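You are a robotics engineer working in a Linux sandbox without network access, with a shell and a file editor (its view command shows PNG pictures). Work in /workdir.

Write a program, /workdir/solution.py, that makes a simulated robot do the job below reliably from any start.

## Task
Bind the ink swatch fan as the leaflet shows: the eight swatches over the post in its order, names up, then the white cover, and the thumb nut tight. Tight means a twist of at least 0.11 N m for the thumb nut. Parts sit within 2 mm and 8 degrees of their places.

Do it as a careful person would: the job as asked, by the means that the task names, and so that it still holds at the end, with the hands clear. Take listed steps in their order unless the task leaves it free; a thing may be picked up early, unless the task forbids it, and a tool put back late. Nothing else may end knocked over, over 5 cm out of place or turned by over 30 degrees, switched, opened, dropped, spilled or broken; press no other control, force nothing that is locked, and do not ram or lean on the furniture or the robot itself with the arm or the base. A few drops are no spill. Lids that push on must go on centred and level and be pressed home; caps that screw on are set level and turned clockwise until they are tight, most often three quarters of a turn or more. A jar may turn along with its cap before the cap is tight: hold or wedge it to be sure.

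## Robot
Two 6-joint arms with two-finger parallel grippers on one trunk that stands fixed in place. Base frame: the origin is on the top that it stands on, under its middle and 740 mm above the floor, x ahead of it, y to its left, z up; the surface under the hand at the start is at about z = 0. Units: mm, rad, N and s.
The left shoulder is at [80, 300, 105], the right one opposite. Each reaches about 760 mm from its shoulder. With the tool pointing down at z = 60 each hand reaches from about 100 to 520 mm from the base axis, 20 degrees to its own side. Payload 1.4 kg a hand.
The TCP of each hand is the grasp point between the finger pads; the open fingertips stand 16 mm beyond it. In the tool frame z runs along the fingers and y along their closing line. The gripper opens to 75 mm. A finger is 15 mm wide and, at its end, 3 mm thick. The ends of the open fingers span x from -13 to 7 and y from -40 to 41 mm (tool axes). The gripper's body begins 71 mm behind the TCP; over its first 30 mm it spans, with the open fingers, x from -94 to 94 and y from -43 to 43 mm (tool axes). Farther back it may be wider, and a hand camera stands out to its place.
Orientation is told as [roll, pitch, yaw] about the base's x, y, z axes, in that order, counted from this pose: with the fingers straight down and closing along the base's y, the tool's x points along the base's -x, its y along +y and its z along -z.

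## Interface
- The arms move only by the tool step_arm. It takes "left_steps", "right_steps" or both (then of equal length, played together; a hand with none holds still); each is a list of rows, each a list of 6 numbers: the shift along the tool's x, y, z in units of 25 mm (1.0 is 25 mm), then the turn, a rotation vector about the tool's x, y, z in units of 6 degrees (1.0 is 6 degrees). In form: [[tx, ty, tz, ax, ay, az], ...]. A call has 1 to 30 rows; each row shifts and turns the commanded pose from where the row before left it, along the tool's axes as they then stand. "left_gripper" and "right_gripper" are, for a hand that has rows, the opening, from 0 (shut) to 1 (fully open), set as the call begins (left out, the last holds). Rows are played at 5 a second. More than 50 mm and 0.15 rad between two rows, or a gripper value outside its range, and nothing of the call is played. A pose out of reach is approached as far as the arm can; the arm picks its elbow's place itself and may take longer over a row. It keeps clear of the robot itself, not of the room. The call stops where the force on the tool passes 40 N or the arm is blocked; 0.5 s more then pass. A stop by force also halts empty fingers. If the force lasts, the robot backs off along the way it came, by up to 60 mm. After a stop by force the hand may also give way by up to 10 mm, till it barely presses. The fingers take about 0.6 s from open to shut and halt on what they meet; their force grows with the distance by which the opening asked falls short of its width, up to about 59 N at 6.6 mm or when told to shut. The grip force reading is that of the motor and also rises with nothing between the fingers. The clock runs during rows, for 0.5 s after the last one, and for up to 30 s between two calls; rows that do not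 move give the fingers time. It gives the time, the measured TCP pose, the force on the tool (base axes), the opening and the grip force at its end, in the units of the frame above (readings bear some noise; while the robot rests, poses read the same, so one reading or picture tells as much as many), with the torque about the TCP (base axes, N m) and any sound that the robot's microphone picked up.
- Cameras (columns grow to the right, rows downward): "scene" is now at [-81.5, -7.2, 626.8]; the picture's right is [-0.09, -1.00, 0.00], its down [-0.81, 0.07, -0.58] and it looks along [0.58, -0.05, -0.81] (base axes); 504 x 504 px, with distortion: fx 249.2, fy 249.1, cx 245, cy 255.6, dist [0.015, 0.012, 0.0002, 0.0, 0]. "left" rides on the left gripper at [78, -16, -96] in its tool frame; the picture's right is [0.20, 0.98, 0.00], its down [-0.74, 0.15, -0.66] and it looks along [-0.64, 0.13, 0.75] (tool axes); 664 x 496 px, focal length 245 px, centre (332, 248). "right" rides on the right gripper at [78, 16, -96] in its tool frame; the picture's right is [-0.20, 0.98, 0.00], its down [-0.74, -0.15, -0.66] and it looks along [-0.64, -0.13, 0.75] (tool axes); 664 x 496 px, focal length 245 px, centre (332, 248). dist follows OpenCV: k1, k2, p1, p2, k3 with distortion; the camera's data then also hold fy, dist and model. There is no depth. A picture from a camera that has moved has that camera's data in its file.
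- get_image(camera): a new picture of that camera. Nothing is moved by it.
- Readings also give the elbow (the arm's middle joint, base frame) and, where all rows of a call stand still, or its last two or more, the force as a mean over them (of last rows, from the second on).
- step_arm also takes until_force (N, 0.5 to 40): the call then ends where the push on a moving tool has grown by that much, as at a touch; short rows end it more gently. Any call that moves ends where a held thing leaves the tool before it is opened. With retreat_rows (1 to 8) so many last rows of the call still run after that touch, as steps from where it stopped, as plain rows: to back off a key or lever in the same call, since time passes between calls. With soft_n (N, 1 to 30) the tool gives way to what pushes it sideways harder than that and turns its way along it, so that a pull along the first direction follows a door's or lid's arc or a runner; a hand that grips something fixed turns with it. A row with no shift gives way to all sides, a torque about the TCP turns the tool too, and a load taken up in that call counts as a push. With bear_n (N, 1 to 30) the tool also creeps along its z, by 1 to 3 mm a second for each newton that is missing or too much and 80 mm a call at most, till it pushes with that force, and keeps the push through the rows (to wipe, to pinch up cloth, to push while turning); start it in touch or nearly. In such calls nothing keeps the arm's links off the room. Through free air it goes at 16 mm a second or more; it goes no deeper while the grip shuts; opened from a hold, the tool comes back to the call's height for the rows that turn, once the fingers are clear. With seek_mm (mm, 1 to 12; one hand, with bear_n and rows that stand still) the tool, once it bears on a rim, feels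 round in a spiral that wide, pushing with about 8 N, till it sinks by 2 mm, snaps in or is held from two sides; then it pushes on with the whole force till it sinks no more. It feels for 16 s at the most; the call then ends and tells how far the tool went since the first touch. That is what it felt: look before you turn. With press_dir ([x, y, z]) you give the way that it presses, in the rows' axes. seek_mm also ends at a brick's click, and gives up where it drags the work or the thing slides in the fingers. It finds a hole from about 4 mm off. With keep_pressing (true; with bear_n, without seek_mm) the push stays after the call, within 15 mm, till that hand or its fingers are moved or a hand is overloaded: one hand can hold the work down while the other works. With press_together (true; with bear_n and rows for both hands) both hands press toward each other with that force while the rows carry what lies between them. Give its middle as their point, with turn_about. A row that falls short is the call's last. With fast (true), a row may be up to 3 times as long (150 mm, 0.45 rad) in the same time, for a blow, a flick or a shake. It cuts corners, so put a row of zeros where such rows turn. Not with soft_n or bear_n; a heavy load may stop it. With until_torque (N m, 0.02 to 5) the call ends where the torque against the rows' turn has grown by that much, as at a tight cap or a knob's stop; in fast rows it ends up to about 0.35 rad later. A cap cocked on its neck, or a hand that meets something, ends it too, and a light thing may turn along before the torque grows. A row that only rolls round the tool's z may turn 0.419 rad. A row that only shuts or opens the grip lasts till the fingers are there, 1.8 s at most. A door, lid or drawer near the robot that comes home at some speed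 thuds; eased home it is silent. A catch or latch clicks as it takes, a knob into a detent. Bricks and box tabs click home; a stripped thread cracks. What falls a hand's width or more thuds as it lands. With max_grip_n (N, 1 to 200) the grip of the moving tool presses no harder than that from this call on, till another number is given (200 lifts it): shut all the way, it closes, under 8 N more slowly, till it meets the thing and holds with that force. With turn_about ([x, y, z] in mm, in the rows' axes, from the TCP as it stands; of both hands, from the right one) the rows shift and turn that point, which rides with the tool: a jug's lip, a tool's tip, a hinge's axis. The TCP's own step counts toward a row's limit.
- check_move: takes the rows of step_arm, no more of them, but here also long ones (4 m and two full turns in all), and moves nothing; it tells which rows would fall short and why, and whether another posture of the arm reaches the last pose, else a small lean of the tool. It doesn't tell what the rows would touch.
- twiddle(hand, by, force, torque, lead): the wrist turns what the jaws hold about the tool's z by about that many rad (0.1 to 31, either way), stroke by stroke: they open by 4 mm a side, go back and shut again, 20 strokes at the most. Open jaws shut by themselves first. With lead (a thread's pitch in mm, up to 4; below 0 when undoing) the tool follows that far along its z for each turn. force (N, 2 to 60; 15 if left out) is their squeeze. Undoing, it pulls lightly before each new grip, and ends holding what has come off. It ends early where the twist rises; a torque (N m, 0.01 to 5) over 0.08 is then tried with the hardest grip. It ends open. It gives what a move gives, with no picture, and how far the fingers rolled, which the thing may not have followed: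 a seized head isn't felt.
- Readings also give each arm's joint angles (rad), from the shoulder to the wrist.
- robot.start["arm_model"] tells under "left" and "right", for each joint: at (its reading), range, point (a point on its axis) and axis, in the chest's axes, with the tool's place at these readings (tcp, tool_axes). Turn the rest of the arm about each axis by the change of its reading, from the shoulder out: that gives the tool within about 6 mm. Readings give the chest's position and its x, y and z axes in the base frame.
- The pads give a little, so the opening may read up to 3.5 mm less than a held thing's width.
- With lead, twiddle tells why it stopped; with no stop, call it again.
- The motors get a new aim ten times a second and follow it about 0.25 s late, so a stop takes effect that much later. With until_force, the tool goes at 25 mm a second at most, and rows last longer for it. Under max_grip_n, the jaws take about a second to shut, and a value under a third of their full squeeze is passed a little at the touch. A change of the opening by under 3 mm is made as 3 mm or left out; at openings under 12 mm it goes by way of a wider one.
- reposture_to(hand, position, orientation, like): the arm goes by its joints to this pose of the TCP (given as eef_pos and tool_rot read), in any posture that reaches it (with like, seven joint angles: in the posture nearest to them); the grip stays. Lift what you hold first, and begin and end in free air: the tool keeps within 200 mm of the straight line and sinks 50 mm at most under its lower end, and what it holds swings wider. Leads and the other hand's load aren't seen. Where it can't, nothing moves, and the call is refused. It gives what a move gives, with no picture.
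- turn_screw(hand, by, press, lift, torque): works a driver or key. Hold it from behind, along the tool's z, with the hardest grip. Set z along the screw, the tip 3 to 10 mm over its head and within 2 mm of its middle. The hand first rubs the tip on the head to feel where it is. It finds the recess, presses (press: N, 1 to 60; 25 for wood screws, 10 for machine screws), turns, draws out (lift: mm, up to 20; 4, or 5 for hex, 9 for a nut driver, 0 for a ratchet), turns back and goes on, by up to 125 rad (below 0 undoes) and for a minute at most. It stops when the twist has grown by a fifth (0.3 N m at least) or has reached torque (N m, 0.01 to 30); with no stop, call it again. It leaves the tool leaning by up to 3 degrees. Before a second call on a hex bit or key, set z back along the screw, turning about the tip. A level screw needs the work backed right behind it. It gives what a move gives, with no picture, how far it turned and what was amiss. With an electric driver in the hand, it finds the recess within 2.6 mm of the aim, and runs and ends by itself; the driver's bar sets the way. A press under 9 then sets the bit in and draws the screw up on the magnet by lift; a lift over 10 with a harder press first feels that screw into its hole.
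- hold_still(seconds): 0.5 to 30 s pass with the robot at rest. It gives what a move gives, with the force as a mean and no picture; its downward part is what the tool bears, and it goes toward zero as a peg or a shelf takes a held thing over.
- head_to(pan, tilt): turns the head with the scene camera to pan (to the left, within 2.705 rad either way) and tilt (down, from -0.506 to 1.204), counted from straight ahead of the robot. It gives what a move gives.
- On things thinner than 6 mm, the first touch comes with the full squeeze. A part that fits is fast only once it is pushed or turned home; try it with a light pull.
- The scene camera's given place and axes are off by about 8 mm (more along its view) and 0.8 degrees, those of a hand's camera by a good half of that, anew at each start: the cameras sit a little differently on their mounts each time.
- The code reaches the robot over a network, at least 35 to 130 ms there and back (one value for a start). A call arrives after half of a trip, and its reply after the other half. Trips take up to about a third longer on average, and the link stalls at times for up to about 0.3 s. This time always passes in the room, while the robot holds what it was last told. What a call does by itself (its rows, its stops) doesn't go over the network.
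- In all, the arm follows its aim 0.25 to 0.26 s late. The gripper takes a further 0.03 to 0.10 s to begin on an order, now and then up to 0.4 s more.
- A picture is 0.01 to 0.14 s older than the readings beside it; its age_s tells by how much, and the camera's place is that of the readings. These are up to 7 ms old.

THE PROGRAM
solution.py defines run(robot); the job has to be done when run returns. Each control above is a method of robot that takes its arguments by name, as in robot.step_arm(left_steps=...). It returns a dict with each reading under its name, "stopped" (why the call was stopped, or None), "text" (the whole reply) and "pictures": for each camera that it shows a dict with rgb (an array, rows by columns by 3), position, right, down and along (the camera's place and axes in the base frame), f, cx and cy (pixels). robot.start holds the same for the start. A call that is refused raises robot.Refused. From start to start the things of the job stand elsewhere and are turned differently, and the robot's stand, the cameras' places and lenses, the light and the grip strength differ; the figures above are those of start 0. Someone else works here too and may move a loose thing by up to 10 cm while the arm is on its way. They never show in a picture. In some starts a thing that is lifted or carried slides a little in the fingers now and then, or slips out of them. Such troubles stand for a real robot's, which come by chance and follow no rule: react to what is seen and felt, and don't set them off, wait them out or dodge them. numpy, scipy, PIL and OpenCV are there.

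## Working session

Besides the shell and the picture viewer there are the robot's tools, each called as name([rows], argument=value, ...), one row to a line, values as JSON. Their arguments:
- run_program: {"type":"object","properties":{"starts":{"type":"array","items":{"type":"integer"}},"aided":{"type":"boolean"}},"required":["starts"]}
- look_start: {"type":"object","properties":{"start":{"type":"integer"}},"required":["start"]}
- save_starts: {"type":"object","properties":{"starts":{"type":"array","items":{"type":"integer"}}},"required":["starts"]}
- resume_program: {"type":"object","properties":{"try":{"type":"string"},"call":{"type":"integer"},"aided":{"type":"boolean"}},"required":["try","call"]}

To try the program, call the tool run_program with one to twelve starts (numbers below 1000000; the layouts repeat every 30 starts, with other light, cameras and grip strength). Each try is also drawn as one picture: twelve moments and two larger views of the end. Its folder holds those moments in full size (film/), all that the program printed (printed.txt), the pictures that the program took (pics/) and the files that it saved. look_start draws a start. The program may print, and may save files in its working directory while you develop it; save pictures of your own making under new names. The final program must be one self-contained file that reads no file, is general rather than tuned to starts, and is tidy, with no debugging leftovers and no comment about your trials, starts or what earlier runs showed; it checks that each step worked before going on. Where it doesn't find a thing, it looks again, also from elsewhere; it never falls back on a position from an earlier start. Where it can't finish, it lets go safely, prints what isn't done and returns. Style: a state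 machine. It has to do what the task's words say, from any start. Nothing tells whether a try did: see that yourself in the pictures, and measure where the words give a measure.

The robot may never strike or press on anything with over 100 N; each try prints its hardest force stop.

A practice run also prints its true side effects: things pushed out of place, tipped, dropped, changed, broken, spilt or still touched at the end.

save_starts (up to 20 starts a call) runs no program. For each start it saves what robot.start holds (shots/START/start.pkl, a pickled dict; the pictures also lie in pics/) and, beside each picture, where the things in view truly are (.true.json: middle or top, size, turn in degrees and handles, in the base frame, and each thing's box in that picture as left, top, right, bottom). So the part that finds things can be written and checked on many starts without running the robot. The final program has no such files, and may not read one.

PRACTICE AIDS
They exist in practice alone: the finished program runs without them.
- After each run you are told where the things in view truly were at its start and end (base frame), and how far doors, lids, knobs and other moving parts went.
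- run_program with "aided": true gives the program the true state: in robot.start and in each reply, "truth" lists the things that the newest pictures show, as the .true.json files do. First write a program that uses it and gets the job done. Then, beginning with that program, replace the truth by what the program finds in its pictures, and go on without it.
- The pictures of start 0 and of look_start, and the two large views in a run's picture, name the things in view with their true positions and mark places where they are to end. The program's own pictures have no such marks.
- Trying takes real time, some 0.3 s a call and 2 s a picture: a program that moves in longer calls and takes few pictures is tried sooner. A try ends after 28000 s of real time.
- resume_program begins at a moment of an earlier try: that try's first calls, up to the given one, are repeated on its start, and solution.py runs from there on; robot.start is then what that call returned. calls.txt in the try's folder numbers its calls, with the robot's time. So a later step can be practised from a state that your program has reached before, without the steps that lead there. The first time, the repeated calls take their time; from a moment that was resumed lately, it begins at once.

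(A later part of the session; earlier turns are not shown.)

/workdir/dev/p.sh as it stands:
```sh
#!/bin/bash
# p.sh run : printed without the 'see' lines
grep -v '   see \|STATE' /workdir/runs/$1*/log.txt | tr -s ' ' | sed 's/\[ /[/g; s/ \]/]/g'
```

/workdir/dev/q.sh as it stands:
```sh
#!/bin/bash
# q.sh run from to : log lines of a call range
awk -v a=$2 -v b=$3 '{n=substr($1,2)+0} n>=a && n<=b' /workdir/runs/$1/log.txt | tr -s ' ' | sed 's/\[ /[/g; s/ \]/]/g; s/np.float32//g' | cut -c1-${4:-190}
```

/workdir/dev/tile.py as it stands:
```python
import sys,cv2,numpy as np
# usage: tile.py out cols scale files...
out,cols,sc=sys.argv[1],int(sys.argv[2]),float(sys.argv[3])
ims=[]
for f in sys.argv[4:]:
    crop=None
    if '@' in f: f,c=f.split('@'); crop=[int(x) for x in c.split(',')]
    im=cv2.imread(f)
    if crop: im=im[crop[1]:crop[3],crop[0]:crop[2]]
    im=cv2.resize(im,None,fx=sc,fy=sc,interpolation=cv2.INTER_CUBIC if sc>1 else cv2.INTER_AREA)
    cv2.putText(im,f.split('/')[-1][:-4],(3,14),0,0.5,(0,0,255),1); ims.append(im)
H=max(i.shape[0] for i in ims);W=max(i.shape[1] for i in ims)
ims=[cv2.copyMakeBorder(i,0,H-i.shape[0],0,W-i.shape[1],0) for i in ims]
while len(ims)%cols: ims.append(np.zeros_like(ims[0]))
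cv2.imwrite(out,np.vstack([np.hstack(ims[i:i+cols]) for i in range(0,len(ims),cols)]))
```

```bash
cd /workdir && dev/p.sh 021_start0 | cut -c1-200 | sed -n '25,70p'; grep -l -i "leant" runs/021_*/log.pkl
```

```text
[33 62s] plan orange right -15 0 14.0 (array([236.03, -84.26, 12.]), 89)
[40 80s] grip 1 37.1 21.7 [0.4 -0.1 -0.9 -0.2 -0.1 -0.4]
[42 81s] in hand [-0.06 -0.12 10.66]
[48 92s] refit orange 109 110 0.99 True [1. -0.3 0. 0. 0. -0.2]
[48 92s] laid True [1. -0.3 0. 0. 0. -0.2]
[48 92s] plan orange left -15 40.0 14.0 None
[55 110s] grip 1 37.4 22.5 [-0.6 -0.9 1.8 -0.1 -0.1 0.1]
[57 111s] in hand [-36.72 0.02 27.04]
[63 123s] touch [-0.14 0.06 -6.95] aim [0. 0. 0.] 0.5 [-0.7, 1.8, 0.8] [-36.47 0.1 27.1]
[65 125s] lowered [0.02 -0.23] [0.1 -0.2 1. 0. -0.1 0.1] [1.6, -0.7, 2.3]
[68 128s] accept 104 110 1.0 True [-0.41 -0.81 0.01] [-0. -0. 0.15]
[68 128s] bound [-0.4 -0.8 4. 0. 0. 0.1]
[68 128s] plan yellow right 0 0 14.0 (array([236.03, -84.26, 12.]), 119)
[75 145s] grip 1 37.1 22.8 [1.4 0.2 0.1 -0.2 -0.5 -0.3]
[77 146s] in hand [1.09 -0.07 12.05]
[83 157s] refit yellow 110 110 1.0 True [1.4 -1.3 -0. -0. -0. -0.2]
[83 157s] laid True [1.4 -1.3 0. 0. 0. -0.2]
[83 157s] plan yellow left -15 40.0 14.0 None
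[92 178s] grip 2 37.4 22.1 [1.2 -1.6 1.6 -0.2 -0.1 0.1]
[94 179s] in hand [-35.26 0.02 27.07]
[99 189s] touch [-0.73 -0.56 -7.21] aim [0. 0. 0.] 0.3 [-1.1, 1.9, 1.3] [-35.11 -0.09 26.69]
[101 192s] lowered [-0.28 -0.25] [-0.4 -0.3 1.9 0.3 0.2 -0.2] [0.3, 0.6, 1.8]
[104 195s] accept 94 110 1.0 True [-0.1 -1.29 0.01] [-0. -0. 0.04]
[104 195s] bound [-0.1 -1.3 6. 0. 0. 0.]
[104 195s] plan green left -15 40.0 14.0 None
[110 208s] grip 1 37.4 23.1 [0. 0. -1.4 0.3 -0.2 0.1]
[112 209s] in hand [-40.13 -0.06 20.91]
[117 220s] touch [0.03 -0.56 -6.97] aim [0. 0. 0.] 0.5 [-0.5, -0.2, 0.5] [-39.77 -0.04 20.5]
[119 222s] lowered [-0.05 -0.69] [0. -0.7 7.9 0.3 0.3 0.1] [1.2, 0.3, 2.2]
[122 225s] accept 90 110 1.0 True [-0.32 -0.47 0.01] [-0. -0. -1.43]
[122 225s] bound [-0.3 -0.5 8. 0. 0. -1.4]
[122 225s] plan blue right 0 0 14.0 (array([236.03, -84.26, 12.]), 89)
[129 241s] grip 1 37.4 22.2 [-0.5 -0.1 -0.8 -0.5 0.1 -0.2]
[131 242s] in hand [-0.07 -0.06 11.22]
[137 253s] refit blue 105 110 0.95 True [3. -2.8 0. 0. -0. 0.2]
[137 253s] laid True [3. -2.8 0. 0. 0. 0.2]
[137 253s] plan blue left -15 40.0 14.0 None
[144 271s] grip 1 37.4 21.5 [-0.1 -1.3 1.6 -0.1 -0.1 -0.1]
[146 273s] in hand [-36.1 0.17 27.37]
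[151 282s] touch [-0.6 0.3 -7.36] aim [0. 0. 0.] 0.1 [-0.1, 0.0, 1.3] [-36.14 0.19 27.49]
[153 284s] lowered [-0.34 1.59] [-0.6 1.6 0.2 -0.7 -0.1 -0.4] [-0.5, 0.2, 1.9]
[156 287s] accept 77 110 1.0 True [0.84 1.17 0.] [-0. -0. -0.03]
[156 287s] bound [0.8 1.2 10. 0. 0. -0.]
[156 287s] plan purple right 29 -49 14.0 (array([236.03, -84.26, 12.]), 89)
[166 310s] grip 2 37.1 20.8 [-0.8 0.1 0.4 -0.2 -0.3 0.]
[168 311s] in hand [43.93 0.12 36.26]
```

```bash
cd /workdir && dev/p.sh 021_start23 | cut -c1-200 | sed -n '10,60p'
```

```text
[4 5s] find grey 0.69 [243.82 206.89]
[4 5s] find cover 0.79 [377.82 204.89]
[6 11s] refit nut 57 62 0.92 True [3.3 -0.4 -0. 0. 0. -0.8]
[13 26s] plan red left 0 40.0 14.0 None
[19 37s] grip 1 37.4 21.8 [-0.2 -0.3 -1.1 0.5 0.2 0.1]
[21 38s] in hand [-41.44 0.24 11.75]
[26 50s] touch [-0.64 -0.28 -7.15] aim [0. 0. 0.] 0.4 [0.1, 1.4, 0.4] [-40.62 0.21 11.62]
[28 52s] lowered [-0.52 -0.36] [-0.5 -0.4 4.7 0.4 -0. 0.1] [-0.1, -0.8, 1.8]
[31 55s] accept 91 110 1.0 True [0.06 -0.23 0.] [-0. -0. -0.26]
[31 55s] bound [0.1 -0.2 2. 0. 0. -0.3]
[31 55s] plan orange left 0 20 14.0 (array([223.98, 14.5 , 12.]), 180)
[37 68s] grip 1 37.4 20.5 [-1.4 -0.9 -0.1 0.1 0.1 0.1]
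[39 70s] in hand [18.84 0.31 11.55]
[46 83s] refit orange 109 110 0.99 True [0.2 -0.3 -0. 0. 0. -0.]
[46 83s] laid True [0.2 -0.3 0. 0. 0. -0.]
[46 83s] plan orange left 0 40.0 14.0 None
[53 100s] grip 1 37.4 21.1 [0.2 0.1 2.1 0.1 -0.1 -0.2]
[55 101s] in hand [-40.38 0.25 15.95]
[56 106s] STOPPED step_arm stopped in row 22 (left hand): the held thing left the tool; the commanded pose is now the measured one
[56 106s] PRINT thread: stopped in row 22 (left hand): the held thing left the tool; the commanded pose is now the measured one
[60 110s] accept 59 110 0.6979166666666666 True [0.34 1.57 -0.] [-0. 0. -0.34]
[60 110s] bound [0.3 1.6 4. 0. 0. -0.3]
[60 110s] plan yellow right 0 0 14.0 (array([223.98, 14.5 , 12.]), 135)
[67 128s] grip 1 37.4 20.8 [-0.7 -0.9 -3.1 -0.5 0.4 -0.2]
[69 129s] in hand [-0.44 -0.01 8.78]
[75 140s] refit yellow 108 110 0.98 True [0.6 -0.3 -0. 0. -0. -0.1]
[75 140s] laid True [0.6 -0.3 0. 0. 0. -0.1]
[75 140s] plan yellow left 0 40.0 14.0 None
[82 158s] grip 1 37.4 22.0 [0.4 -1. 2.3 0.1 -0.1 0.]
[84 159s] in hand [-39.1 -0.05 15.47]
[89 170s] touch [0.58 0.86 2.81] aim [0. 0. 0.] 0.7 [3.0, -3.7, 7.3] [-38.91 0.09 15.04]
[92 176s] touch [0.75 -0.25 2.83] aim [0. 0. 0.] 0.9 [2.9, -2.0, 8.5] [-38.9 0.05 15.08]
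[96 183s] touch [0.15 0.03 2.78] aim [0. 0. 0.] 0.9 [1.2, -1.2, 7.8] [-38.9 0.04 15.09]
[99 189s] touch [-0.12 0.36 2.92] aim [0. 0. 0.] 0.6 [3.3, -3.2, 9.4] [-38.83 0.04 14.99]
[102 195s] touch [-0.14 -0.49 2.94] aim [-0.25 -0.04 0.] 0.5 [2.3, -3.4, 9.2] [-38.79 0.02 15.04]
[105 200s] touch [1.04 -0.14 2.83] aim [0.3 -0.19 0.] 0.3 [2.5, -2.6, 7.7] [-38.96 0.03 15.23]
[108 206s] touch [0.17 0.23 2.75] aim [-0.11 0.42 0.] 0.5 [2.7, -4.2, 8.9] [-39.02 0.03 15.3]
[111 211s] touch [0.91 -0.9 2.71] aim [-0.23 -0.44 0.] 0.6 [2.3, -2.8, 9.1] [-39.04 0.04 15.33]
[114 217s] touch [1.06 0.47 2.7] aim [0.53 0.19 0.] 0.5 [1.4, -2.2, 8.3] [-38.98 0.04 15.36]
[117 222s] touch [-0.01 -0.4 2.79] aim [-0.57 0.23 0.] 0.6 [1.5, -1.4, 8.3] [-38.93 0.07 15.29]
[120 228s] touch [0.9 -0.07 2.69] aim [0.28 -0.6 0.] 0.7 [0.5, -1.2, 8.3] [-38.91 0.03 15.35]
[123 234s] touch [0.01 0.77 2.79] aim [0.21 0.67 0.] 0.4 [2.7, -3.2, 9.4] [-38.89 0.05 15.33]
[127 241s] touch [-0.44 -0.84 2.9] aim [-0.65 -0.38 0.] 0.6 [2.2, -2.7, 8.8] [-38.8 0.05 15.2]
[130 247s] touch [1.38 0.46 2.44] aim [0.77 -0.17 0.] 0.6 [1.7, -2.0, 7.5] [-39.32 -0. 15.7]
[136 255s] refit yellow 110 110 1.0 True [0.6 -0.2 -0. 0. 0. 0.1]
[136 255s] laid True [0.6 -0.2 0. 0. 0. 0.1]
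[136 255s] plan yellow left 0 40.0 14.0 None
[142 265s] grip 1 37.4 20.9 [0. -0.4 2.4 0.1 -0. 0.3]
[144 266s] in hand [-39.45 0.07 15.45]
[149 275s] touch [0.2 1. 2.26] aim [0. 0. 0.] 1.0 [2.8, -2.9, 9.1] [-40.05 -0.03 15.65]
[152 281s] touch [-0. -0.26 2.37] aim [0. 0. 0.] 0.8 [2.0, -2.7, 7.6] [-40.02 -0.01 15.94]
```

```bash
cd /workdir && dev/p.sh 021_start23 | cut -c1-200 | sed -n '61,110p'; ls runs/021_start23/o | sed -n '18,30p' | tr '\n' ' '; python3 dev/tile.py view/t.png 2 1 runs/021_start23/o/060.jpg@330,250,1000,680 runs/021_start23/o/086.jpg@330,250,1000,680 runs/021_start23/o/067.jpg@330,100,1000,530  runs/021_start23/o/089.jpg@330,250,1000,680
```

```text
[155 286s] touch [0.87 -0.4 2.44] aim [0. 0. 0.] 0.8 [1.1, -1.6, 7.0] [-40.11 -0.09 16.1]
[158 292s] touch [0.52 0.03 2.53] aim [0. 0. 0.] 0.7 [3.6, -3.7, 9.4] [-39.19 -0.05 16.06]
[161 298s] touch [-0.66 0.51 2.79] aim [-0.25 -0.04 0.] 0.5 [0.4, -2.0, 7.8] [-39. -0.08 15.95]
[165 305s] touch [0.57 0.05 2.9] aim [0.3 -0.19 0.] 0.4 [1.8, -1.7, 7.4] [-39.13 -0.15 15.94]
[168 311s] touch [-0.35 -0.13 2.82] aim [-0.11 0.42 0.] 0.5 [0.6, -2.1, 7.6] [-39.09 -0.08 15.97]
[171 317s] touch [-0.51 0.36 2.73] aim [-0.23 -0.44 0.] 0.4 [3.2, -3.7, 7.9] [-39.06 -0.09 15.96]
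[174 322s] touch [1.51 0.1 2.85] aim [0.53 0.19 0.] 0.5 [2.0, -2.7, 8.6] [-39.2 -0.15 15.91]
[177 328s] touch [-0.94 1.04 2.6] aim [-0.57 0.23 0.] 0.3 [1.5, -3.0, 8.2] [-39.05 -0.12 15.92]
[180 334s] touch [0.96 -0.25 2.69] aim [0.28 -0.6 0.] 0.5 [1.0, -1.7, 8.4] [-39.03 -0.15 15.94]
[183 339s] touch [-0.73 1.3 -7.55] aim [0.21 0.67 0.] 0.3 [0.2, 0.2, 0.2] [-38.85 -0.05 15.9]
[185 342s] lowered [0.29 -0.12] [0.4 -0.1 2. -0.4 -0.2 0.2] [0.4, -0.6, 1.6]
[188 344s] accept 94 110 1.0 True [-0.12 -0.69 0.01] [-0. -0. 0.34]
[188 344s] bound [-0.1 -0.7 6. 0. 0. 0.3]
[188 344s] plan green left 0 -20 14.0 (array([233.98, 14.5 , 12.]), 90)
[194 357s] grip 1 37.4 21.1 [-2.1 -0.7 -2.3 0.4 0.6 0.]
[196 358s] in hand [18.16 0.2 9.33]
[202 368s] refit green 108 110 0.98 True [0.6 3.5 -0. -0. -0. 0.2]
[202 368s] laid True [0.6 3.5 0. 0. 0. 0.2]
[202 368s] plan green left 0 40.0 14.0 None
[208 378s] grip 1 37.4 20.9 [0.1 -0.5 2. -0. -0.1 0.3]
[210 379s] in hand [-40.25 0.19 16.55]
[215 388s] touch [-0.29 -1.66 -5.77] aim [0. 0. 0.] 0.5 [0.4, 0.7, 1.6] [-41.64 0.27 16.95]
[217 390s] lowered [-0.71 0.33] [-1. 0.4 -0.3 -0.6 -0.2 -0.4] [0.8, -0.7, 1.3]
[220 393s] accept 97 110 1.0 True [-1.05 0.44 0.] [-0. 0. -0.5]
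[220 393s] bound [-1. 0.4 8. 0. 0. -0.5]
[220 393s] plan blue right 0 0 14.0 (array([233.98, 14.5 , 12.]), 90)
[227 411s] grip 1 37.4 21.1 [-0.7 -0.3 -1.8 -0.3 0.1 -0.2]
[229 412s] refit nut 26 48 0.54 False [-3.7 3.2 -4.1 -10.1 -6.6 0.]
[229 412s] in hand [-0.42 -0.16 9.16]
[235 422s] refit blue 106 110 0.96 True [-0.2 0.3 0. 0. 0. 0.]
[235 422s] laid True [-0.2 0.3 0. 0. 0. 0.]
[235 422s] plan blue left 0 40.0 14.0 None
[242 441s] grip 1 37.4 21.1 [-1.5 0.8 2. 0.2 0. 0.2]
[244 443s] in hand [-41.51 -0.09 16.59]
[249 452s] touch [-0.61 -0.53 -4.81] aim [0. 0. 0.] 0.1 [0.4, 0.7, 1.7] [-41.57 -0.07 16.85]
[251 454s] lowered [-0.68 -0.55] [-0.8 -0.6 0.2 0.3 0. -0.2] [0.7, -0.7, 1.8]
[254 457s] accept 87 110 1.0 True [-1.04 -0.14 0.01] [-0. -0. -0.22]
[254 457s] bound [-1. -0.1 10. 0. 0. -0.2]
[254 457s] plan purple left 0 20 14.0 (array([223.98, 14.5 , 12.]), 180)
[260 470s] grip 1 37.4 20.4 [-0.1 0. -1.7 0.3 0.2 0.4]
[262 471s] in hand [19.92 0.16 10.06]
[269 485s] refit purple 110 110 1.0 True [1.5 -1.4 7.9 3.2 -7.2 -0.4]
[269 485s] laid True [1.5 -1.4 7.9 3.2 -7.2 -0.4]
[269 485s] plan purple left 0 40.0 14.0 None
[276 501s] grip 1 37.4 22.0 [-0. -3.2 1.5 -0.7 -0.3 0.2]
[278 502s] in hand [-40.26 1.18 15.49]
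[283 514s] touch [-0.14 -0.03 -4.96] aim [0. 0. 0.] 0.4 [-0.8, 0.0, 1.7] [-39.16 0.51 17.31]
[285 516s] lowered [-0.06 -0.14] [0.1 -0.2 1.3 0.4 -0. 0.2] [0.3, -2.5, 3.0]
[288 519s] accept 81 110 1.0 True [0.26 -1.1 0.01] [-0. -0. 0.36]
[288 519s] bound [0.3 -1.1 12. 0. 0. 0.4]
051.jpg 055.jpg 060.jpg 063.jpg 065.jpg 069.jpg 071.jpg 075.jpg 078.jpg 080.jpg 084.jpg 086.jpg 089.jpg [ WARN:0@0.023] global loadsave.cpp:275 findDecoder imread_('runs/021_start23/o/067.jpg'): can't open/read file: check file path/integrity
Traceback (most recent call last):
  File "/workdir/dev/tile.py", line 9, in <module>
    if crop: im=im[crop[1]:crop[3],crop[0]:crop[2]]
                ~~^^^^^^^^^^^^^^^^^^^^^^^^^^^^^^^^^
TypeError: 'NoneType' object is not subscriptable
```

```bash
cd /workdir && python3 dev/tile.py view/t.png 2 1 runs/021_start23/o/060.jpg@330,150,1000,580 runs/021_start23/o/086.jpg@330,250,1000,680 runs/021_start23/o/078.jpg@330,100,1000,530  runs/021_start23/o/089.jpg@330,250,1000,680
```

```text
(no output)
```

View /workdir/view/t.png

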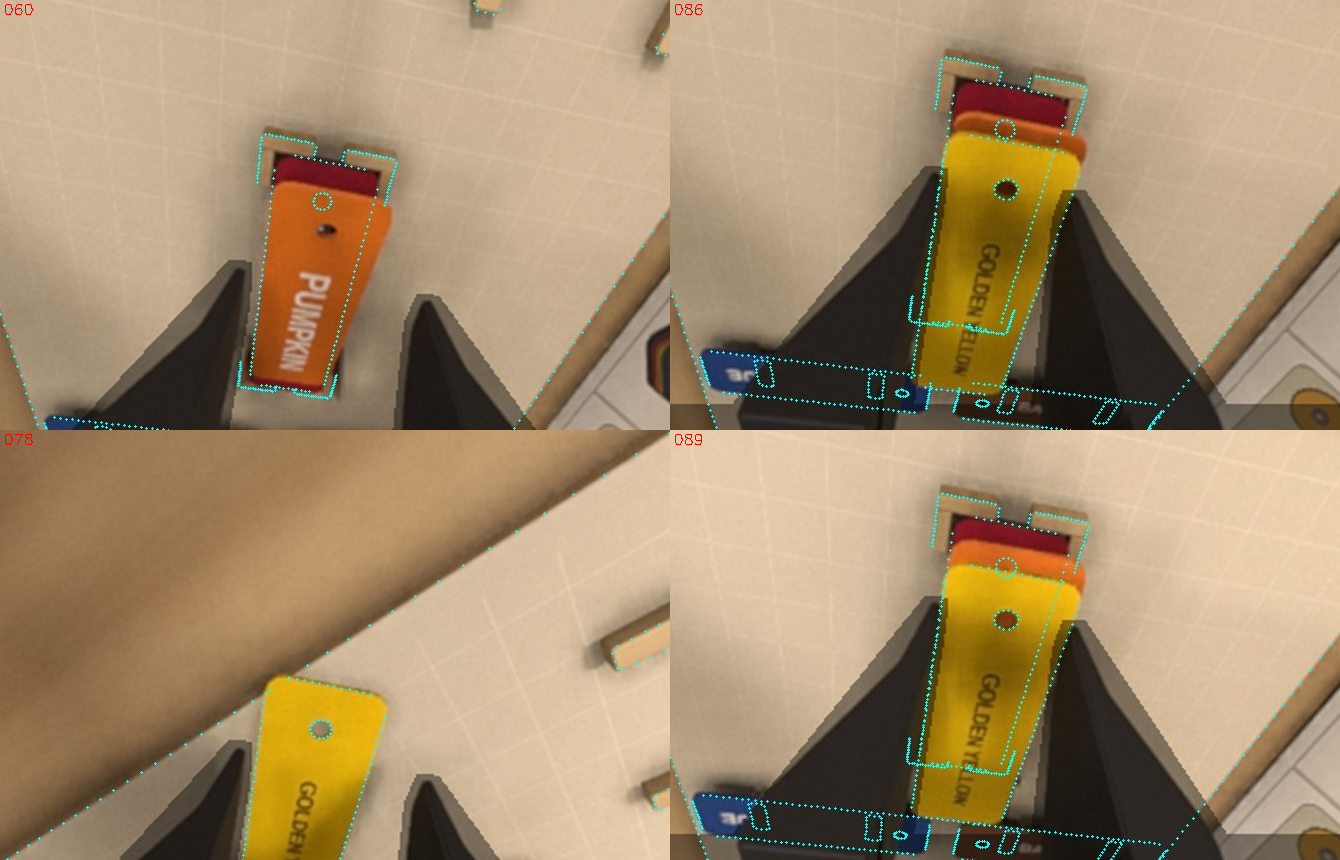

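```bash
cd /workdir && dev/q.sh 021_start0 166 215 230; ls runs/021_start0/o | tail -32 | tr '\n' ' '
```

```text
[166 310s] grip 2 37.1 20.8 [-0.8 0.1 0.4 -0.2 -0.3 0.]
[168 311s] see r [-0.1 -0. -1. 0.1 0.1 0.1] n1 [249 275] boa35/35 blo2/6 bar59/80 gre43/44 cov110/110 (108, 110, True, 1.0) {'grey': (None, 1.51), 'cover': (False, 1.47)}
[168 311s] in hand [43.93 0.12 36.26]
[168 311s] STATE lay_out purple
[169 318s] STOPPED step_arm stopped in row 28 (right hand): the held thing left the tool; the commanded pose is now the measured one
[169 318s] PRINT lay_out: stopped in row 28 (right hand): the held thing left the tool; the commanded pose is now the measured one
[169 318s] STATE recover purple
[172 322s] STATE locate purple
[172 322s] STATE search purple
[174 326s] find purple 0.54 [358.02 14.83]
[174 326s] STATE locate purple
[176 332s] refit purple 95 96 0.99 True [1.3 1.1 -2.2 10.6 -0.8 1.]
[176 332s] see r [1.1 -2.2 0.4 -0.4 -0. -0.] n1 [437 478] boa83/83 blo35/40 bar79/104 blu57/65 gre97/98 cov86/88 {'grey': (True, 1.72), 'cover': (None, 1.58), 'purple': (True, -1.06)}
[176 332s] STATE plan purple
[176 332s] plan purple left -29 0 14.0 (array([236.03, -84.26, 12.]), 89)
[176 332s] STATE pick purple
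[179 343s] see l [0.3 -0.1 -0.3 -0. 0.3 0.2] n1 [434 464] boa71/72 blo11/13 bar67/82 blu47/54 gre47/52 cov82/82 pur109/109 {'grey': (None, 0.4), 'cover': (False, 0.87), 'purple': (True, 1.54)}
[181 345s] see l [0.1 0.2 -0.3 0.1 0.1 -0.] n2 [400 451] boa58/65 blo22/23 bar54/76 blu52/58 gre45/50 cov68/72 pur101/107 {'grey': (None, 0.78), 'cover': (False, 0.7), 'purple': (True, 1.22)}
[183 349s] grip 1 36.8 22.6 [-0.1 -0.7 0.2 0.1 -0.2 -0.1]
[185 351s] see l [-0.3 -0.9 -0.4 0. -0.1 -0.] n2 [311 349] boa63/66 blo16/17 bar59/76 blu48/56 gre49/54 cov76/80 (77, 110, False, 0.96) {'grey': (None, 0.28), 'cover': (False, 0.71)}
[186 351s] see l [0. -0. -0. -0. -0. 0.] n2 [311 349] boa62/66 blo16/17 bar59/76 blu48/56 gre49/54 cov77/80 (77, 110, False, 0.98) {'grey': (None, 0.3), 'cover': (False, 0.66)}
[186 351s] PRINT pick: the purple part isn't as it was in the fingers
[186 351s] STATE recover purple
[189 354s] see l [0.1 -0.2 0.3 -0.1 0.1 0.] n1 [312 342] boa73/73 blo20/20 bar59/71 blu38/47 gre56/58 cov66/73 (76, 110, False, 1.0) {'grey': (None, 0.49), 'cover': (False, 0.97)}
[189 354s] STATE lay_out purple
[191 361s] see l [-0. 1.3 -0.6 0.2 -0.1 -0.] n2 [255 287] boa70/71 blo41/42 bar21/23 blu73/94 bro50/57 (70, 110, False, 0.99) 
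[192 361s] see l [-0. 0.1 -0. -0. 0. -0.] n1 [266 285] boa70/71 blo40/42 bar21/23 blu84/92 bro51/57 (73, 110, False, 0.98) 
[192 361s] PRINT lay_out: the purple part isn't as it was in the fingers
[192 361s] STATE recover purple
[195 365s] see l [-1.2 -0.4 -0.8 0.1 -0.1 -0.1] n2 [315 356] boa83/83 blo63/69 bar16/20 blu80/110 bro73/74 (72, 110, False, 0.98) 
[195 365s] STATE lay_out purple
[197 368s] see l [0.9 0.6 0.5 -0. 0.1 0.1] n1 [273 303] boa73/75 blo47/50 bar23/27 blu78/94 bro52/57 (72, 110, False, 0.99) 
[198 368s] see l [0. 0. 0. 0. 0. 0.] n1 [274 303] boa73/75 blo47/50 bar21/27 blu81/94 bro52/57 (73, 110, False, 0.99) 
[198 368s] PRINT lay_out: the purple part isn't as it was in the fingers
[198 368s] STATE recover purple
[201 372s] see l [-0.8 -0.4 -1. 0.1 0. -0.1] n2 [303 349] boa85/85 blo57/64 bar14/17 blu75/110 bro72/73 (71, 110, False, 0.99) 
[201 372s] STATE lay_out purple
[203 375s] see l [0.7 0.7 0.7 -0.2 -0.1 0.1] n1 [266 293] boa72/74 blo45/47 bar22/24 blu78/91 bro49/57 (70, 110, False, 0.98) 
[204 375s] see l [0. 0. 0. -0. 0. 0.] n1 [264 293] boa72/74 blo45/47 bar22/24 blu75/91 bro50/57 (70, 110, False, 0.98) 
[204 375s] PRINT lay_out: the purple part isn't as it was in the fingers
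[204 375s] STATE recover purple
[207 379s] see l [-0.9 -0.4 -0.9 0.2 -0.1 -0.1] n2 [312 357] boa86/86 blo62/69 bar15/18 blu76/110 bro73/74 (73, 110, False, 0.97) 
[207 379s] STATE lay_out purple
[209 382s] see l [0.7 0.4 0.8 -0.2 0. -0.] n1 [272 300] boa72/74 blo41/43 bar22/26 blu82/96 bro55/61 (76, 110, False, 0.97) 
[210 382s] see l [0. 0. 0. -0. 0. -0.] n2 [266 300] boa72/74 blo40/43 bar21/26 blu78/96 bro55/61 (72, 110, False, 0.97) 
[210 382s] PRINT lay_out: the purple part isn't as it was in the fingers
[210 382s] STATE recover purple
[213 386s] see l [-1.4 -0.6 -0.9 0.2 -0. -0.2] n2 [325 365] boa84/84 blo63/69 bar15/20 blu86/110 bro77/82 (71, 110, False, 0.97) 
[213 386s] STATE lay_out purple
[215 389s] see l [1.5 0.7 0.4 -0.1 -0. 0.2] n2 [258 288] boa71/73 blo44/47 bar20/21 blu74/92 bro49/55 (71, 110, False, 0.97) 
162.jpg 164.jpg 168.jpg 176.jpg 179.jpg 181.jpg 185.jpg 186.jpg 189.jpg 191.jpg 192.jpg 195.jpg 197.jpg 198.jpg 201.jpg 203.jpg 204.jpg 207.jpg 209.jpg 210.jpg 213.jpg 215.jpg 216.jpg 219.jpg 221.jpg 222.jpg 225.jpg 227.jpg 228.jpg 231.jpg 233.jpg 234.jpg 
```

```bash
cd /workdir && R=runs/021_start0/o; python3 dev/tile.py view/t.png 2 1 $R/176.jpg@330,150,1000,580 $R/181.jpg@330,250,1000,680 $R/185.jpg@330,250,1000,680  $R/195.jpg@330,250,1000,680
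```

```text
(no output)
```

View /workdir/view/t.png

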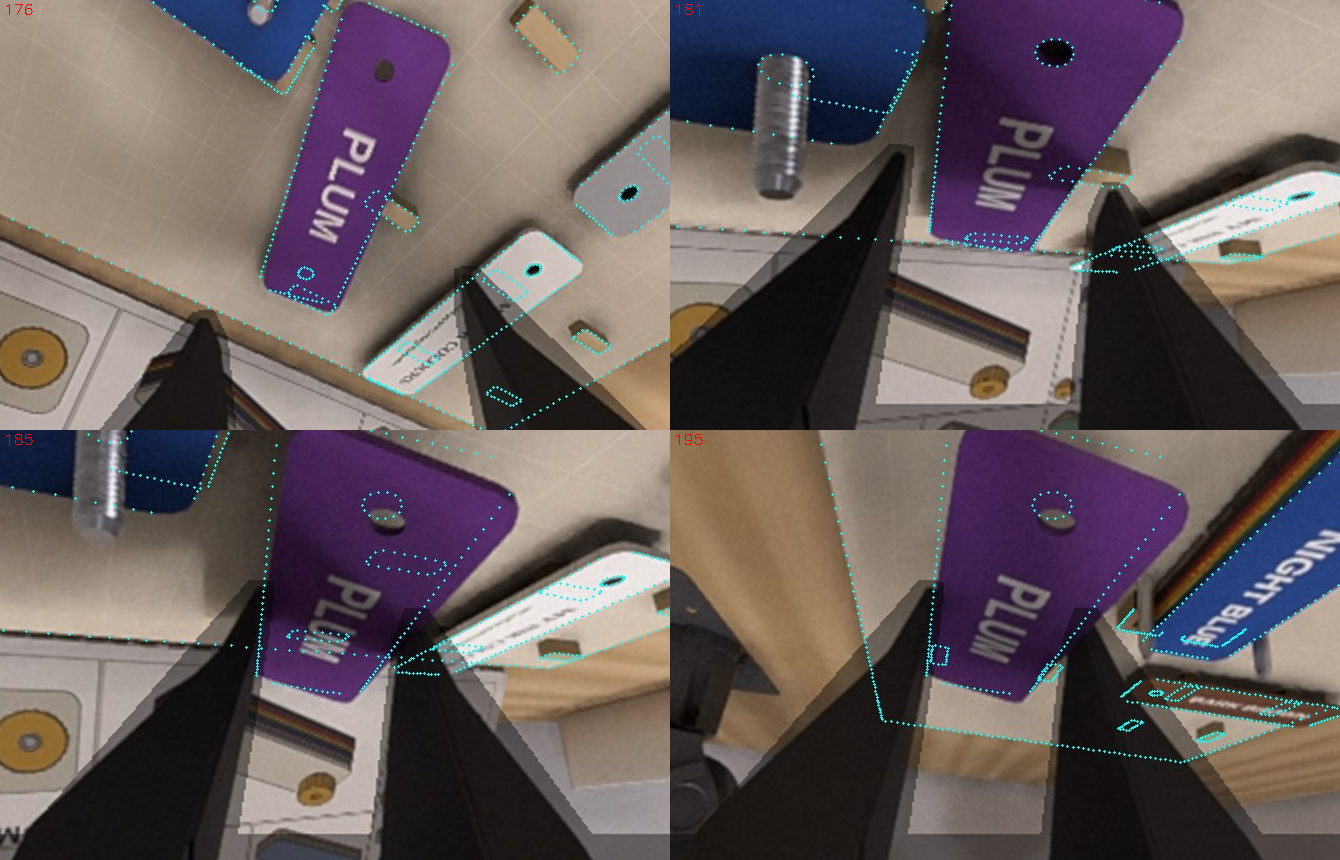

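```bash
cd /workdir && cat dev/t_dump.py dev/t_replay.py; ls dev/cases
```

```text
# dumps the inputs of every observe call of some runs
exec(open('/workdir/dev/t_replay.py').read().split("if __name__")[0])
import io
class _P(pickle.Pickler):
    def persistent_id(s,o):
        if isinstance(o,Tape): return 'REC'
        if isinstance(o,(type,np.ndarray)):
            for k,v in globals().items():
                if v is o and (isinstance(o,np.ndarray) or o.__module__=='__main__'): return k
        for k,v in SHAPES.items():
            if v is o: return 'S:'+k
_obs=Table.observe
def observe(self,arm):
    b=io.BytesIO(); _P(b).dump((self,arm)); CASES.append((TAPE.n+1,STATE[0],b.getvalue())); return _obs(self,arm)
Table.observe=observe
_step=Job.step; STATE=[0]
def step(self,state): STATE[0]=state.__name__; return _step(self,state)
Job.step=step
os.makedirs('/workdir/dev/cases',exist_ok=True)
for r in sys.argv[1].split(','):
    CASES=[]
    for _ in replay(r,skip=('plan','survey','search')): pass
    pickle.dump(CASES,open(f'/workdir/dev/cases/{r}.pkl','wb')); print(r,len(CASES),flush=True)
# replays every state of a run against its recorded replies; usage: t_replay.py run... 
exec(open('/workdir/dev/load.py').read())
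class Diverged(Exception): pass
class Tape:
    class Refused(Exception): pass
    def __init__(s,r,n): s.r,s.n=r,n; s.calls,s.files=run_pictures(r)
    def __getattr__(s,name):
        def f(**kw):
            if s.n>=len(s.calls) or s.calls[s.n][0]!=name: raise Diverged(f'{s.n}: {name}')
            s.n+=1
            if name=='get_image':
                if kw['camera'] not in s.calls[s.n-1][2]['pictures']: raise Diverged(f'{s.n}: camera')
                return Replay(s.r,s.n).get_image(**kw)
            return s.calls[s.n-1][2]
        return f
def upgrade(j):
    if not j.table: return
    t=j.table
    if not hasattr(t,'fixtures'): t.place_jig(t.jig)
    if j.grasp and not hasattr(j.grasp,'play'): j.grasp.play=14.0
    for th in [t.back,t.nut,*t.bound,*t.loose.values()]+[a.held for a in j.arms]:
        if th is not None and 'hole_known' in th.__dict__: th.hole_clue=1.0*th.__dict__.pop('hole_known')
    if not hasattr(j.planner,'setbacks'): j.planner.setbacks=collections.Counter()
    if j.grasp and not hasattr(j.grasp,'key'): j.grasp.key=0
def sequence(r):
    out=[]
    for l in open(rundir(r)+'/log.txt'):
        w=l.split()
        if len(w)>3 and w[2]=='STATE': out.append((int(w[0][1:]),w[3]))
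    return out
TAPE=None; OUT=[]
def log(*a): OUT.append((TAPE.n if TAPE else 0,)+a)
def replay(r,lo=0,hi=10**6,skip=('plan',)):
    global TAPE
    seq=sequence(r)
    for k,(n,name) in enumerate(seq):
        if not lo<=n<=hi or name in skip: continue
        j=load_state(f'{rundir(r)}/s/{n:03d}_{name}.pkl'); upgrade(j)
        TAPE=j.robot=Tape(r,n)
        for a in j.arms: a.robot=TAPE
        OUT.clear()
        try: nxt=j.step(getattr(j,name)); got=(TAPE.n,nxt.__name__ if nxt else None)
        except Diverged as e: got=('diverged',str(e))
        want=seq[k+1] if k+1<len(seq) else None
        yield n,name,j,got,want
if __name__=='__main__':
    stats=[]
    _lr=looks_right
    def looks_right(view,part,match,occluders=()):
        ok=_lr(view,part,match,occluders); caller=sys._getframe(1).f_code.co_name
        stats.append((caller,part.name,match.agreement,colour_share(view,part,occluders),ok,TAPE.r,TAPE.n)); return ok
    _rf=Table.read_face
    for r in sys.argv[1].split(','):
        for n,name,j,got,want in replay(r,*map(int,sys.argv[2:])):
            if got!=want and want: print(r,n,name,j.name,'got',got,'want',want,[o for o in OUT if o[1] in('refit','accept','brass')][-3:],flush=True)
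    pickle.dump(stats,open(f'/workdir/dev/stats_{sys.argv[1][:20]}.pkl','wb'))
019_start0.pkl
019_start10.pkl
019_start11.pkl
019_start12.pkl
019_start13.pkl
019_start14.pkl
019_start15.pkl
019_start16.pkl
019_start17.pkl
019_start19.pkl
019_start7.pkl
019_start9.pkl
```

```bash
cd /workdir && (timeout 560 python3 dev/t_dump.py 021_start0,021_start9,021_start16,021_start20,021_start21,021_start22 > /tmp/a.txt 2>&1 & timeout 560 python3 dev/t_dump.py 021_start23,021_start24,021_start25,021_start26,021_start27,021_start28 > /tmp/b.txt 2>&1; wait; grep -v -E "^(thread|pick|lay_out|recover|The fan|Not done)" /tmp/a.txt /tmp/b.txt); grep -h " accept " runs/021_*/log.txt | awk '{print $4, $6}' | sort -n | awk '{printf "%s/%.2f ", $1,$2}'
```

```text
/tmp/a.txt:021_start0 89
/tmp/a.txt:021_start9 122
/tmp/a.txt:021_start16 111
/tmp/a.txt:021_start20 132
/tmp/a.txt:021_start21 119
/tmp/a.txt:021_start22 135
/tmp/b.txt:021_start23 150
/tmp/b.txt:021_start24 117
/tmp/b.txt:021_start25 119
/tmp/b.txt:021_start26 131
/tmp/b.txt:021_start27 121
/tmp/b.txt:021_start28 119
59/0.70 61/1.00 63/0.21 63/1.00 63/1.00 64/0.19 66/0.25 71/1.00 72/1.00 73/1.00 74/1.00 77/1.00 78/1.00 78/1.00 78/1.00 79/1.00 79/1.00 80/1.00 80/1.00 81/1.00 83/1.00 83/1.00 84/1.00 84/1.00 84/1.00 84/1.00 85/1.00 85/1.00 85/1.00 85/1.00 86/1.00 86/1.00 86/1.00 87/1.00 87/1.00 87/1.00 88/1.00 88/1.00 88/1.00 89/1.00 89/1.00 90/1.00 90/1.00 90/1.00 90/1.00 90/1.00 90/1.00 90/1.00 91/1.00 91/1.00 91/1.00 91/1.00 91/1.00 92/1.00 92/1.00 92/1.00 93/1.00 93/1.00 93/1.00 93/1.00 93/1.00 94/1.00 94/1.00 94/1.00 94/1.00 94/1.00 94/1.00 95/1.00 95/1.00 95/1.00 95/1.00 95/1.00 96/1.00 96/1.00 96/1.00 97/1.00 97/1.00 97/1.00 97/1.00 97/1.00 97/1.00 97/1.00 97/1.00 98/1.00 98/1.00 98/1.00 98/1.00 98/1.00 99/1.00 99/1.00 99/1.00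 99/1.00 99/1.00 100/1.00 100/1.00 100/1.00 101/1.00 101/1.00 101/1.00 101/1.00 102/1.00 103/1.00 104/1.00 104/1.00 105/1.00 105/1.00 106/1.00 106/1.00 
```

```bash
cd /workdir && for s in 20 22 25 28; do echo "== $s"; dev/p.sh 021_start$s | grep -A14 "STOPPED" | cut -c1-170 | grep -v PRINT.*stopped | head -45; done
```

```text
== 20
[59 104s] STOPPED step_arm stopped in row 8 (left hand): the held thing left the tool; the commanded pose is now the measured one
[64 112s] find orange 0.78 [306.71 61.38]
[66 118s] refit orange 96 96 1.0 True [0.4 -0.5 -2.3 0.7 -7.3 4.2]
[66 118s] plan orange left 0 40.0 14.0 None
[74 134s] grip 2 37.4 23.1 [-1.6 1.2 1.9 0.2 0.2 -0.]
[76 135s] in hand [-41.24 -0.17 16.63]
[83 151s] touch [-0.37 -0.55 -6.43] aim [0. 0. 0.] 0.3 [1.0, 0.7, 0.9] [-41.28 0.18 16.93]
[85 154s] lowered [-0.38 -0.47] [-0.3 -0.5 0.3 -0.3 -0.4 0.2] [0.7, 0.3, 2.2]
[88 156s] accept 94 110 1.0 True [-0.71 -0.35 0.01] [-0. -0. -0.33]
[88 156s] bound [-0.7 -0.3 4. 0. 0. -0.3]
[88 156s] plan yellow right -15 0 14.0 (array([294.71, 69.48, 12.]), -120)
[95 173s] grip 1 37.2 22.9 [-1.4 -0.3 -3.5 -0.6 0.4 -0.1]
[97 174s] in hand [-2.95 -0.16 6.96]
[103 184s] refit yellow 110 110 1.0 True [1.5 -0.3 -0. -0. 0. 0.]
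--
[210 374s] STOPPED step_arm stopped in row 1 (left hand): the held thing left the tool; the commanded pose is now the measured one
[215 384s] find purple 0.64 [288.71 67.38]
[217 390s] refit purple 96 96 1.0 True [4.7 2.1 -9.2 0. 0. 0.1]
[217 390s] plan purple left 0 40.0 14.0 None
[225 405s] grip 2 37.4 22.4 [0.7 -1.7 2.2 -0.4 -0.1 0.2]
[227 407s] in hand [-41.18 -0.08 16.23]
[233 421s] touch [0.54 -1.04 -7.11] aim [0. 0. 0.] 0.1 [0.9, 0.7, 1.0] [-41.4 0.45 17.34]
[235 423s] lowered [0.68 -1.39] [0.8 -1.4 -0.8 -0.6 0. 0.2] [-0.6, 0.4, 2.7]
[238 426s] accept 91 110 1.0 True [0.75 -0.9 0.01] [-0. -0. 0.34]
[238 426s] bound [0.7 -0.9 12. 0. 0. 0.3]
[238 426s] plan brown left -29 40.0 14.0 None
[244 438s] grip 1 37.6 23.6 [0.2 -0.3 -1.9 -0. -0.2 0.1]
[246 440s] in hand [-35.74 0.07 29.97]
[254 457s] touch [0.38 0.29 -0.49] aim [0. 0. 0.] 0.1 [1.7, -0.6, 6.9] [-37.2 -0.03 30.77]
== 22
[213 402s] STOPPED step_arm stopped in row 11 (left hand): the held thing left the tool; the commanded pose is now the measured one
[217 405s] accept 63 103 0.20833333333333334 True [-0.93 1.83 -0.] [-0. 0. -0.28]
[219 411s] accept 66 102 0.25 True [-1.4 -0.97 -0.] [-0. 0. -0.56]
[221 417s] accept 64 110 0.1875 True [-0.91 2.84 -0.] [-0. 0. -0.2]
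[223 423s] find brown 0.64 [348.11 3.54]
[225 430s] refit brown 85 91 0.93 True [-6.6 -0.1 12.6 -13.3 -14.3 -10.1]
[225 430s] plan brown left 0 0 14.0 (array([298.11, 3.71, 12.]), 90)
[231 440s] grip 1 37.2 20.6 [5.1 -0.9 1.7 0.1 -1.4 0.2]
[233 442s] in hand [2.46 0.17 16.53]
[239 450s] refit brown 110 110 1.0 True [0.4 2.6 -0. -0. 0. -0.1]
[239 450s] laid True [0.4 2.6 0. 0. 0. -0.1]
[239 450s] plan brown left 0 40.0 14.0 None
[245 460s] grip 1 37.2 22.3 [-1.3 0.7 2.5 0.6 0.2 0.3]
[247 461s] in hand [-41.18 0.28 16.54]
== 25
[173 303s] STOPPED step_arm stopped in row 4 (left hand): the held thing left the tool; the commanded pose is now the measured one
[178 312s] find purple 0.73 [158.1 74.29]
[180 318s] refit purple 96 96 1.0 True [6.3 1.2 -9.2 -0. -0. -0.3]
[180 318s] plan purple left 0 40.0 14.0 None
[186 330s] grip 1 37.5 20.1 [0.7 -1.3 1.5 -0.2 0.1 0.1]
[188 331s] in hand [-39.66 0.49 15.71]
[194 345s] touch [-0.35 0.42 -5.63] aim [0. 0. 0.] 0.2 [-0.3, -0.2, 1.2] [-39.11 0.43 15.6]
[196 347s] lowered [-0.25 0.06] [-0.3 0.1 0.7 0. 0. -0.1] [0.5, -0.2, 3.3]
[199 350s] accept 88 110 1.0 True [-0.21 -0.58 0.01] [-0. -0. -0.09]
[199 350s] bound [-0.2 -0.6 12. 0. 0. -0.1]
[199 350s] plan brown left -15 40.0 14.0 None
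[205 363s] grip 1 37.5 21.1 [-1.8 -0.5 -0.7 0.2 0. 0.]
[207 365s] in hand [-41.61 0.25 22.41]
[212 377s] touch [0.52 0.32 -5.31] aim [0. 0. 0.] 1.3 [0.4, -0.2, 1.5] [-40.17 0.2 26.28]
== 28
[41 75s] STOPPED step_arm stopped in row 4 (left hand): the held thing left the tool; the commanded pose is now the measured one
[46 81s] find orange 0.47 [423.05 188.11]
[48 87s] refit orange 96 96 1.0 True [4.9 0.5 0. -0. -0. -1.]
[48 87s] plan orange left 0 -35 14.0 (array([276.96, 81.69, 12.]), -150)
[56 100s] grip 2 37.4 22.1 [-0.3 -0.7 -1.5 0.1 0.1 -0.1]
[58 102s] in hand [-35.71 0.18 10.34]
[65 115s] refit orange 101 110 0.92 True [-1.1 -2.5 0. -0. 0. -0.]
[65 115s] laid True [-1.1 -2.5 0. 0. 0. -0.]
[65 115s] plan orange left 0 40.0 14.0 None
[72 132s] grip 1 37.4 21.2 [-0.8 0.1 1.1 -0.1 0.1 0.2]
[74 134s] in hand [-41.03 -0.42 15.59]
[81 150s] touch [-0.62 -0.53 -6.22] aim [0. 0. 0.] 0.2 [-0.5, 1.2, -0.2] [-41.01 -0.4 15.67]
[83 152s] lowered [-0.34 -0.44] [-0.4 -0.4 1. -0. 0.2 -0.] [-3.3, 2.5, 0.4]
[86 155s] accept 95 110 1.0 True [0.04 -0.8 0.01] [-0. -0. -0.13]
--
[272 500s] STOPPED step_arm stopped in row 9 (left hand): the held thing left the tool; the commanded pose is now the measured one
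[277 507s] find cover 0.67 [415.05 186.11]
[279 513s] refit cover 96 96 1.0 True [1.8 -0.7 0. 0. -0. 0.4]
[279 513s] plan cover left 0 40.0 14.0 None
[285 523s] grip 1 37.4 21.9 [-0.6 -0.5 -0.9 0.2 0.2 -0.1]
[287 524s] in hand [-40.48 -0.14 10.06]
[292 535s] touch [-0.24 -0.33 -6.07] aim [0. 0. 0.] 0.1 [-0.6, 0.5, 0.4] [-40.43 -0.2 9.9]
[294 536s] lowered [-0.17 -0.2] [-0.2 -0.2 4.2 0.2 -0.1 -0.] [-0.8, 0.8, 1.0]
[297 539s] accept 106 110 1.0 False [0.55 0.05 0.01] [-0. -0. 0.9]
[297 539s] bound [0.5 0.1 19. 0. 0. 0.9]
[297 539s] plan nut left 0 0 14.0 None
[303 552s] grip 1 23.1 21.4 [-2.2 -0.1 -2.4 0.3 0.1 0.3]
[305 553s] in hand [-2.35 0.1 4.96]
[312 568s] touch [-2.1 0.55 -0.47] aim [0. 0. 0.] 0.6 [4.5, -2.6, 7.5] [-0.81 0.12 4.76]
```

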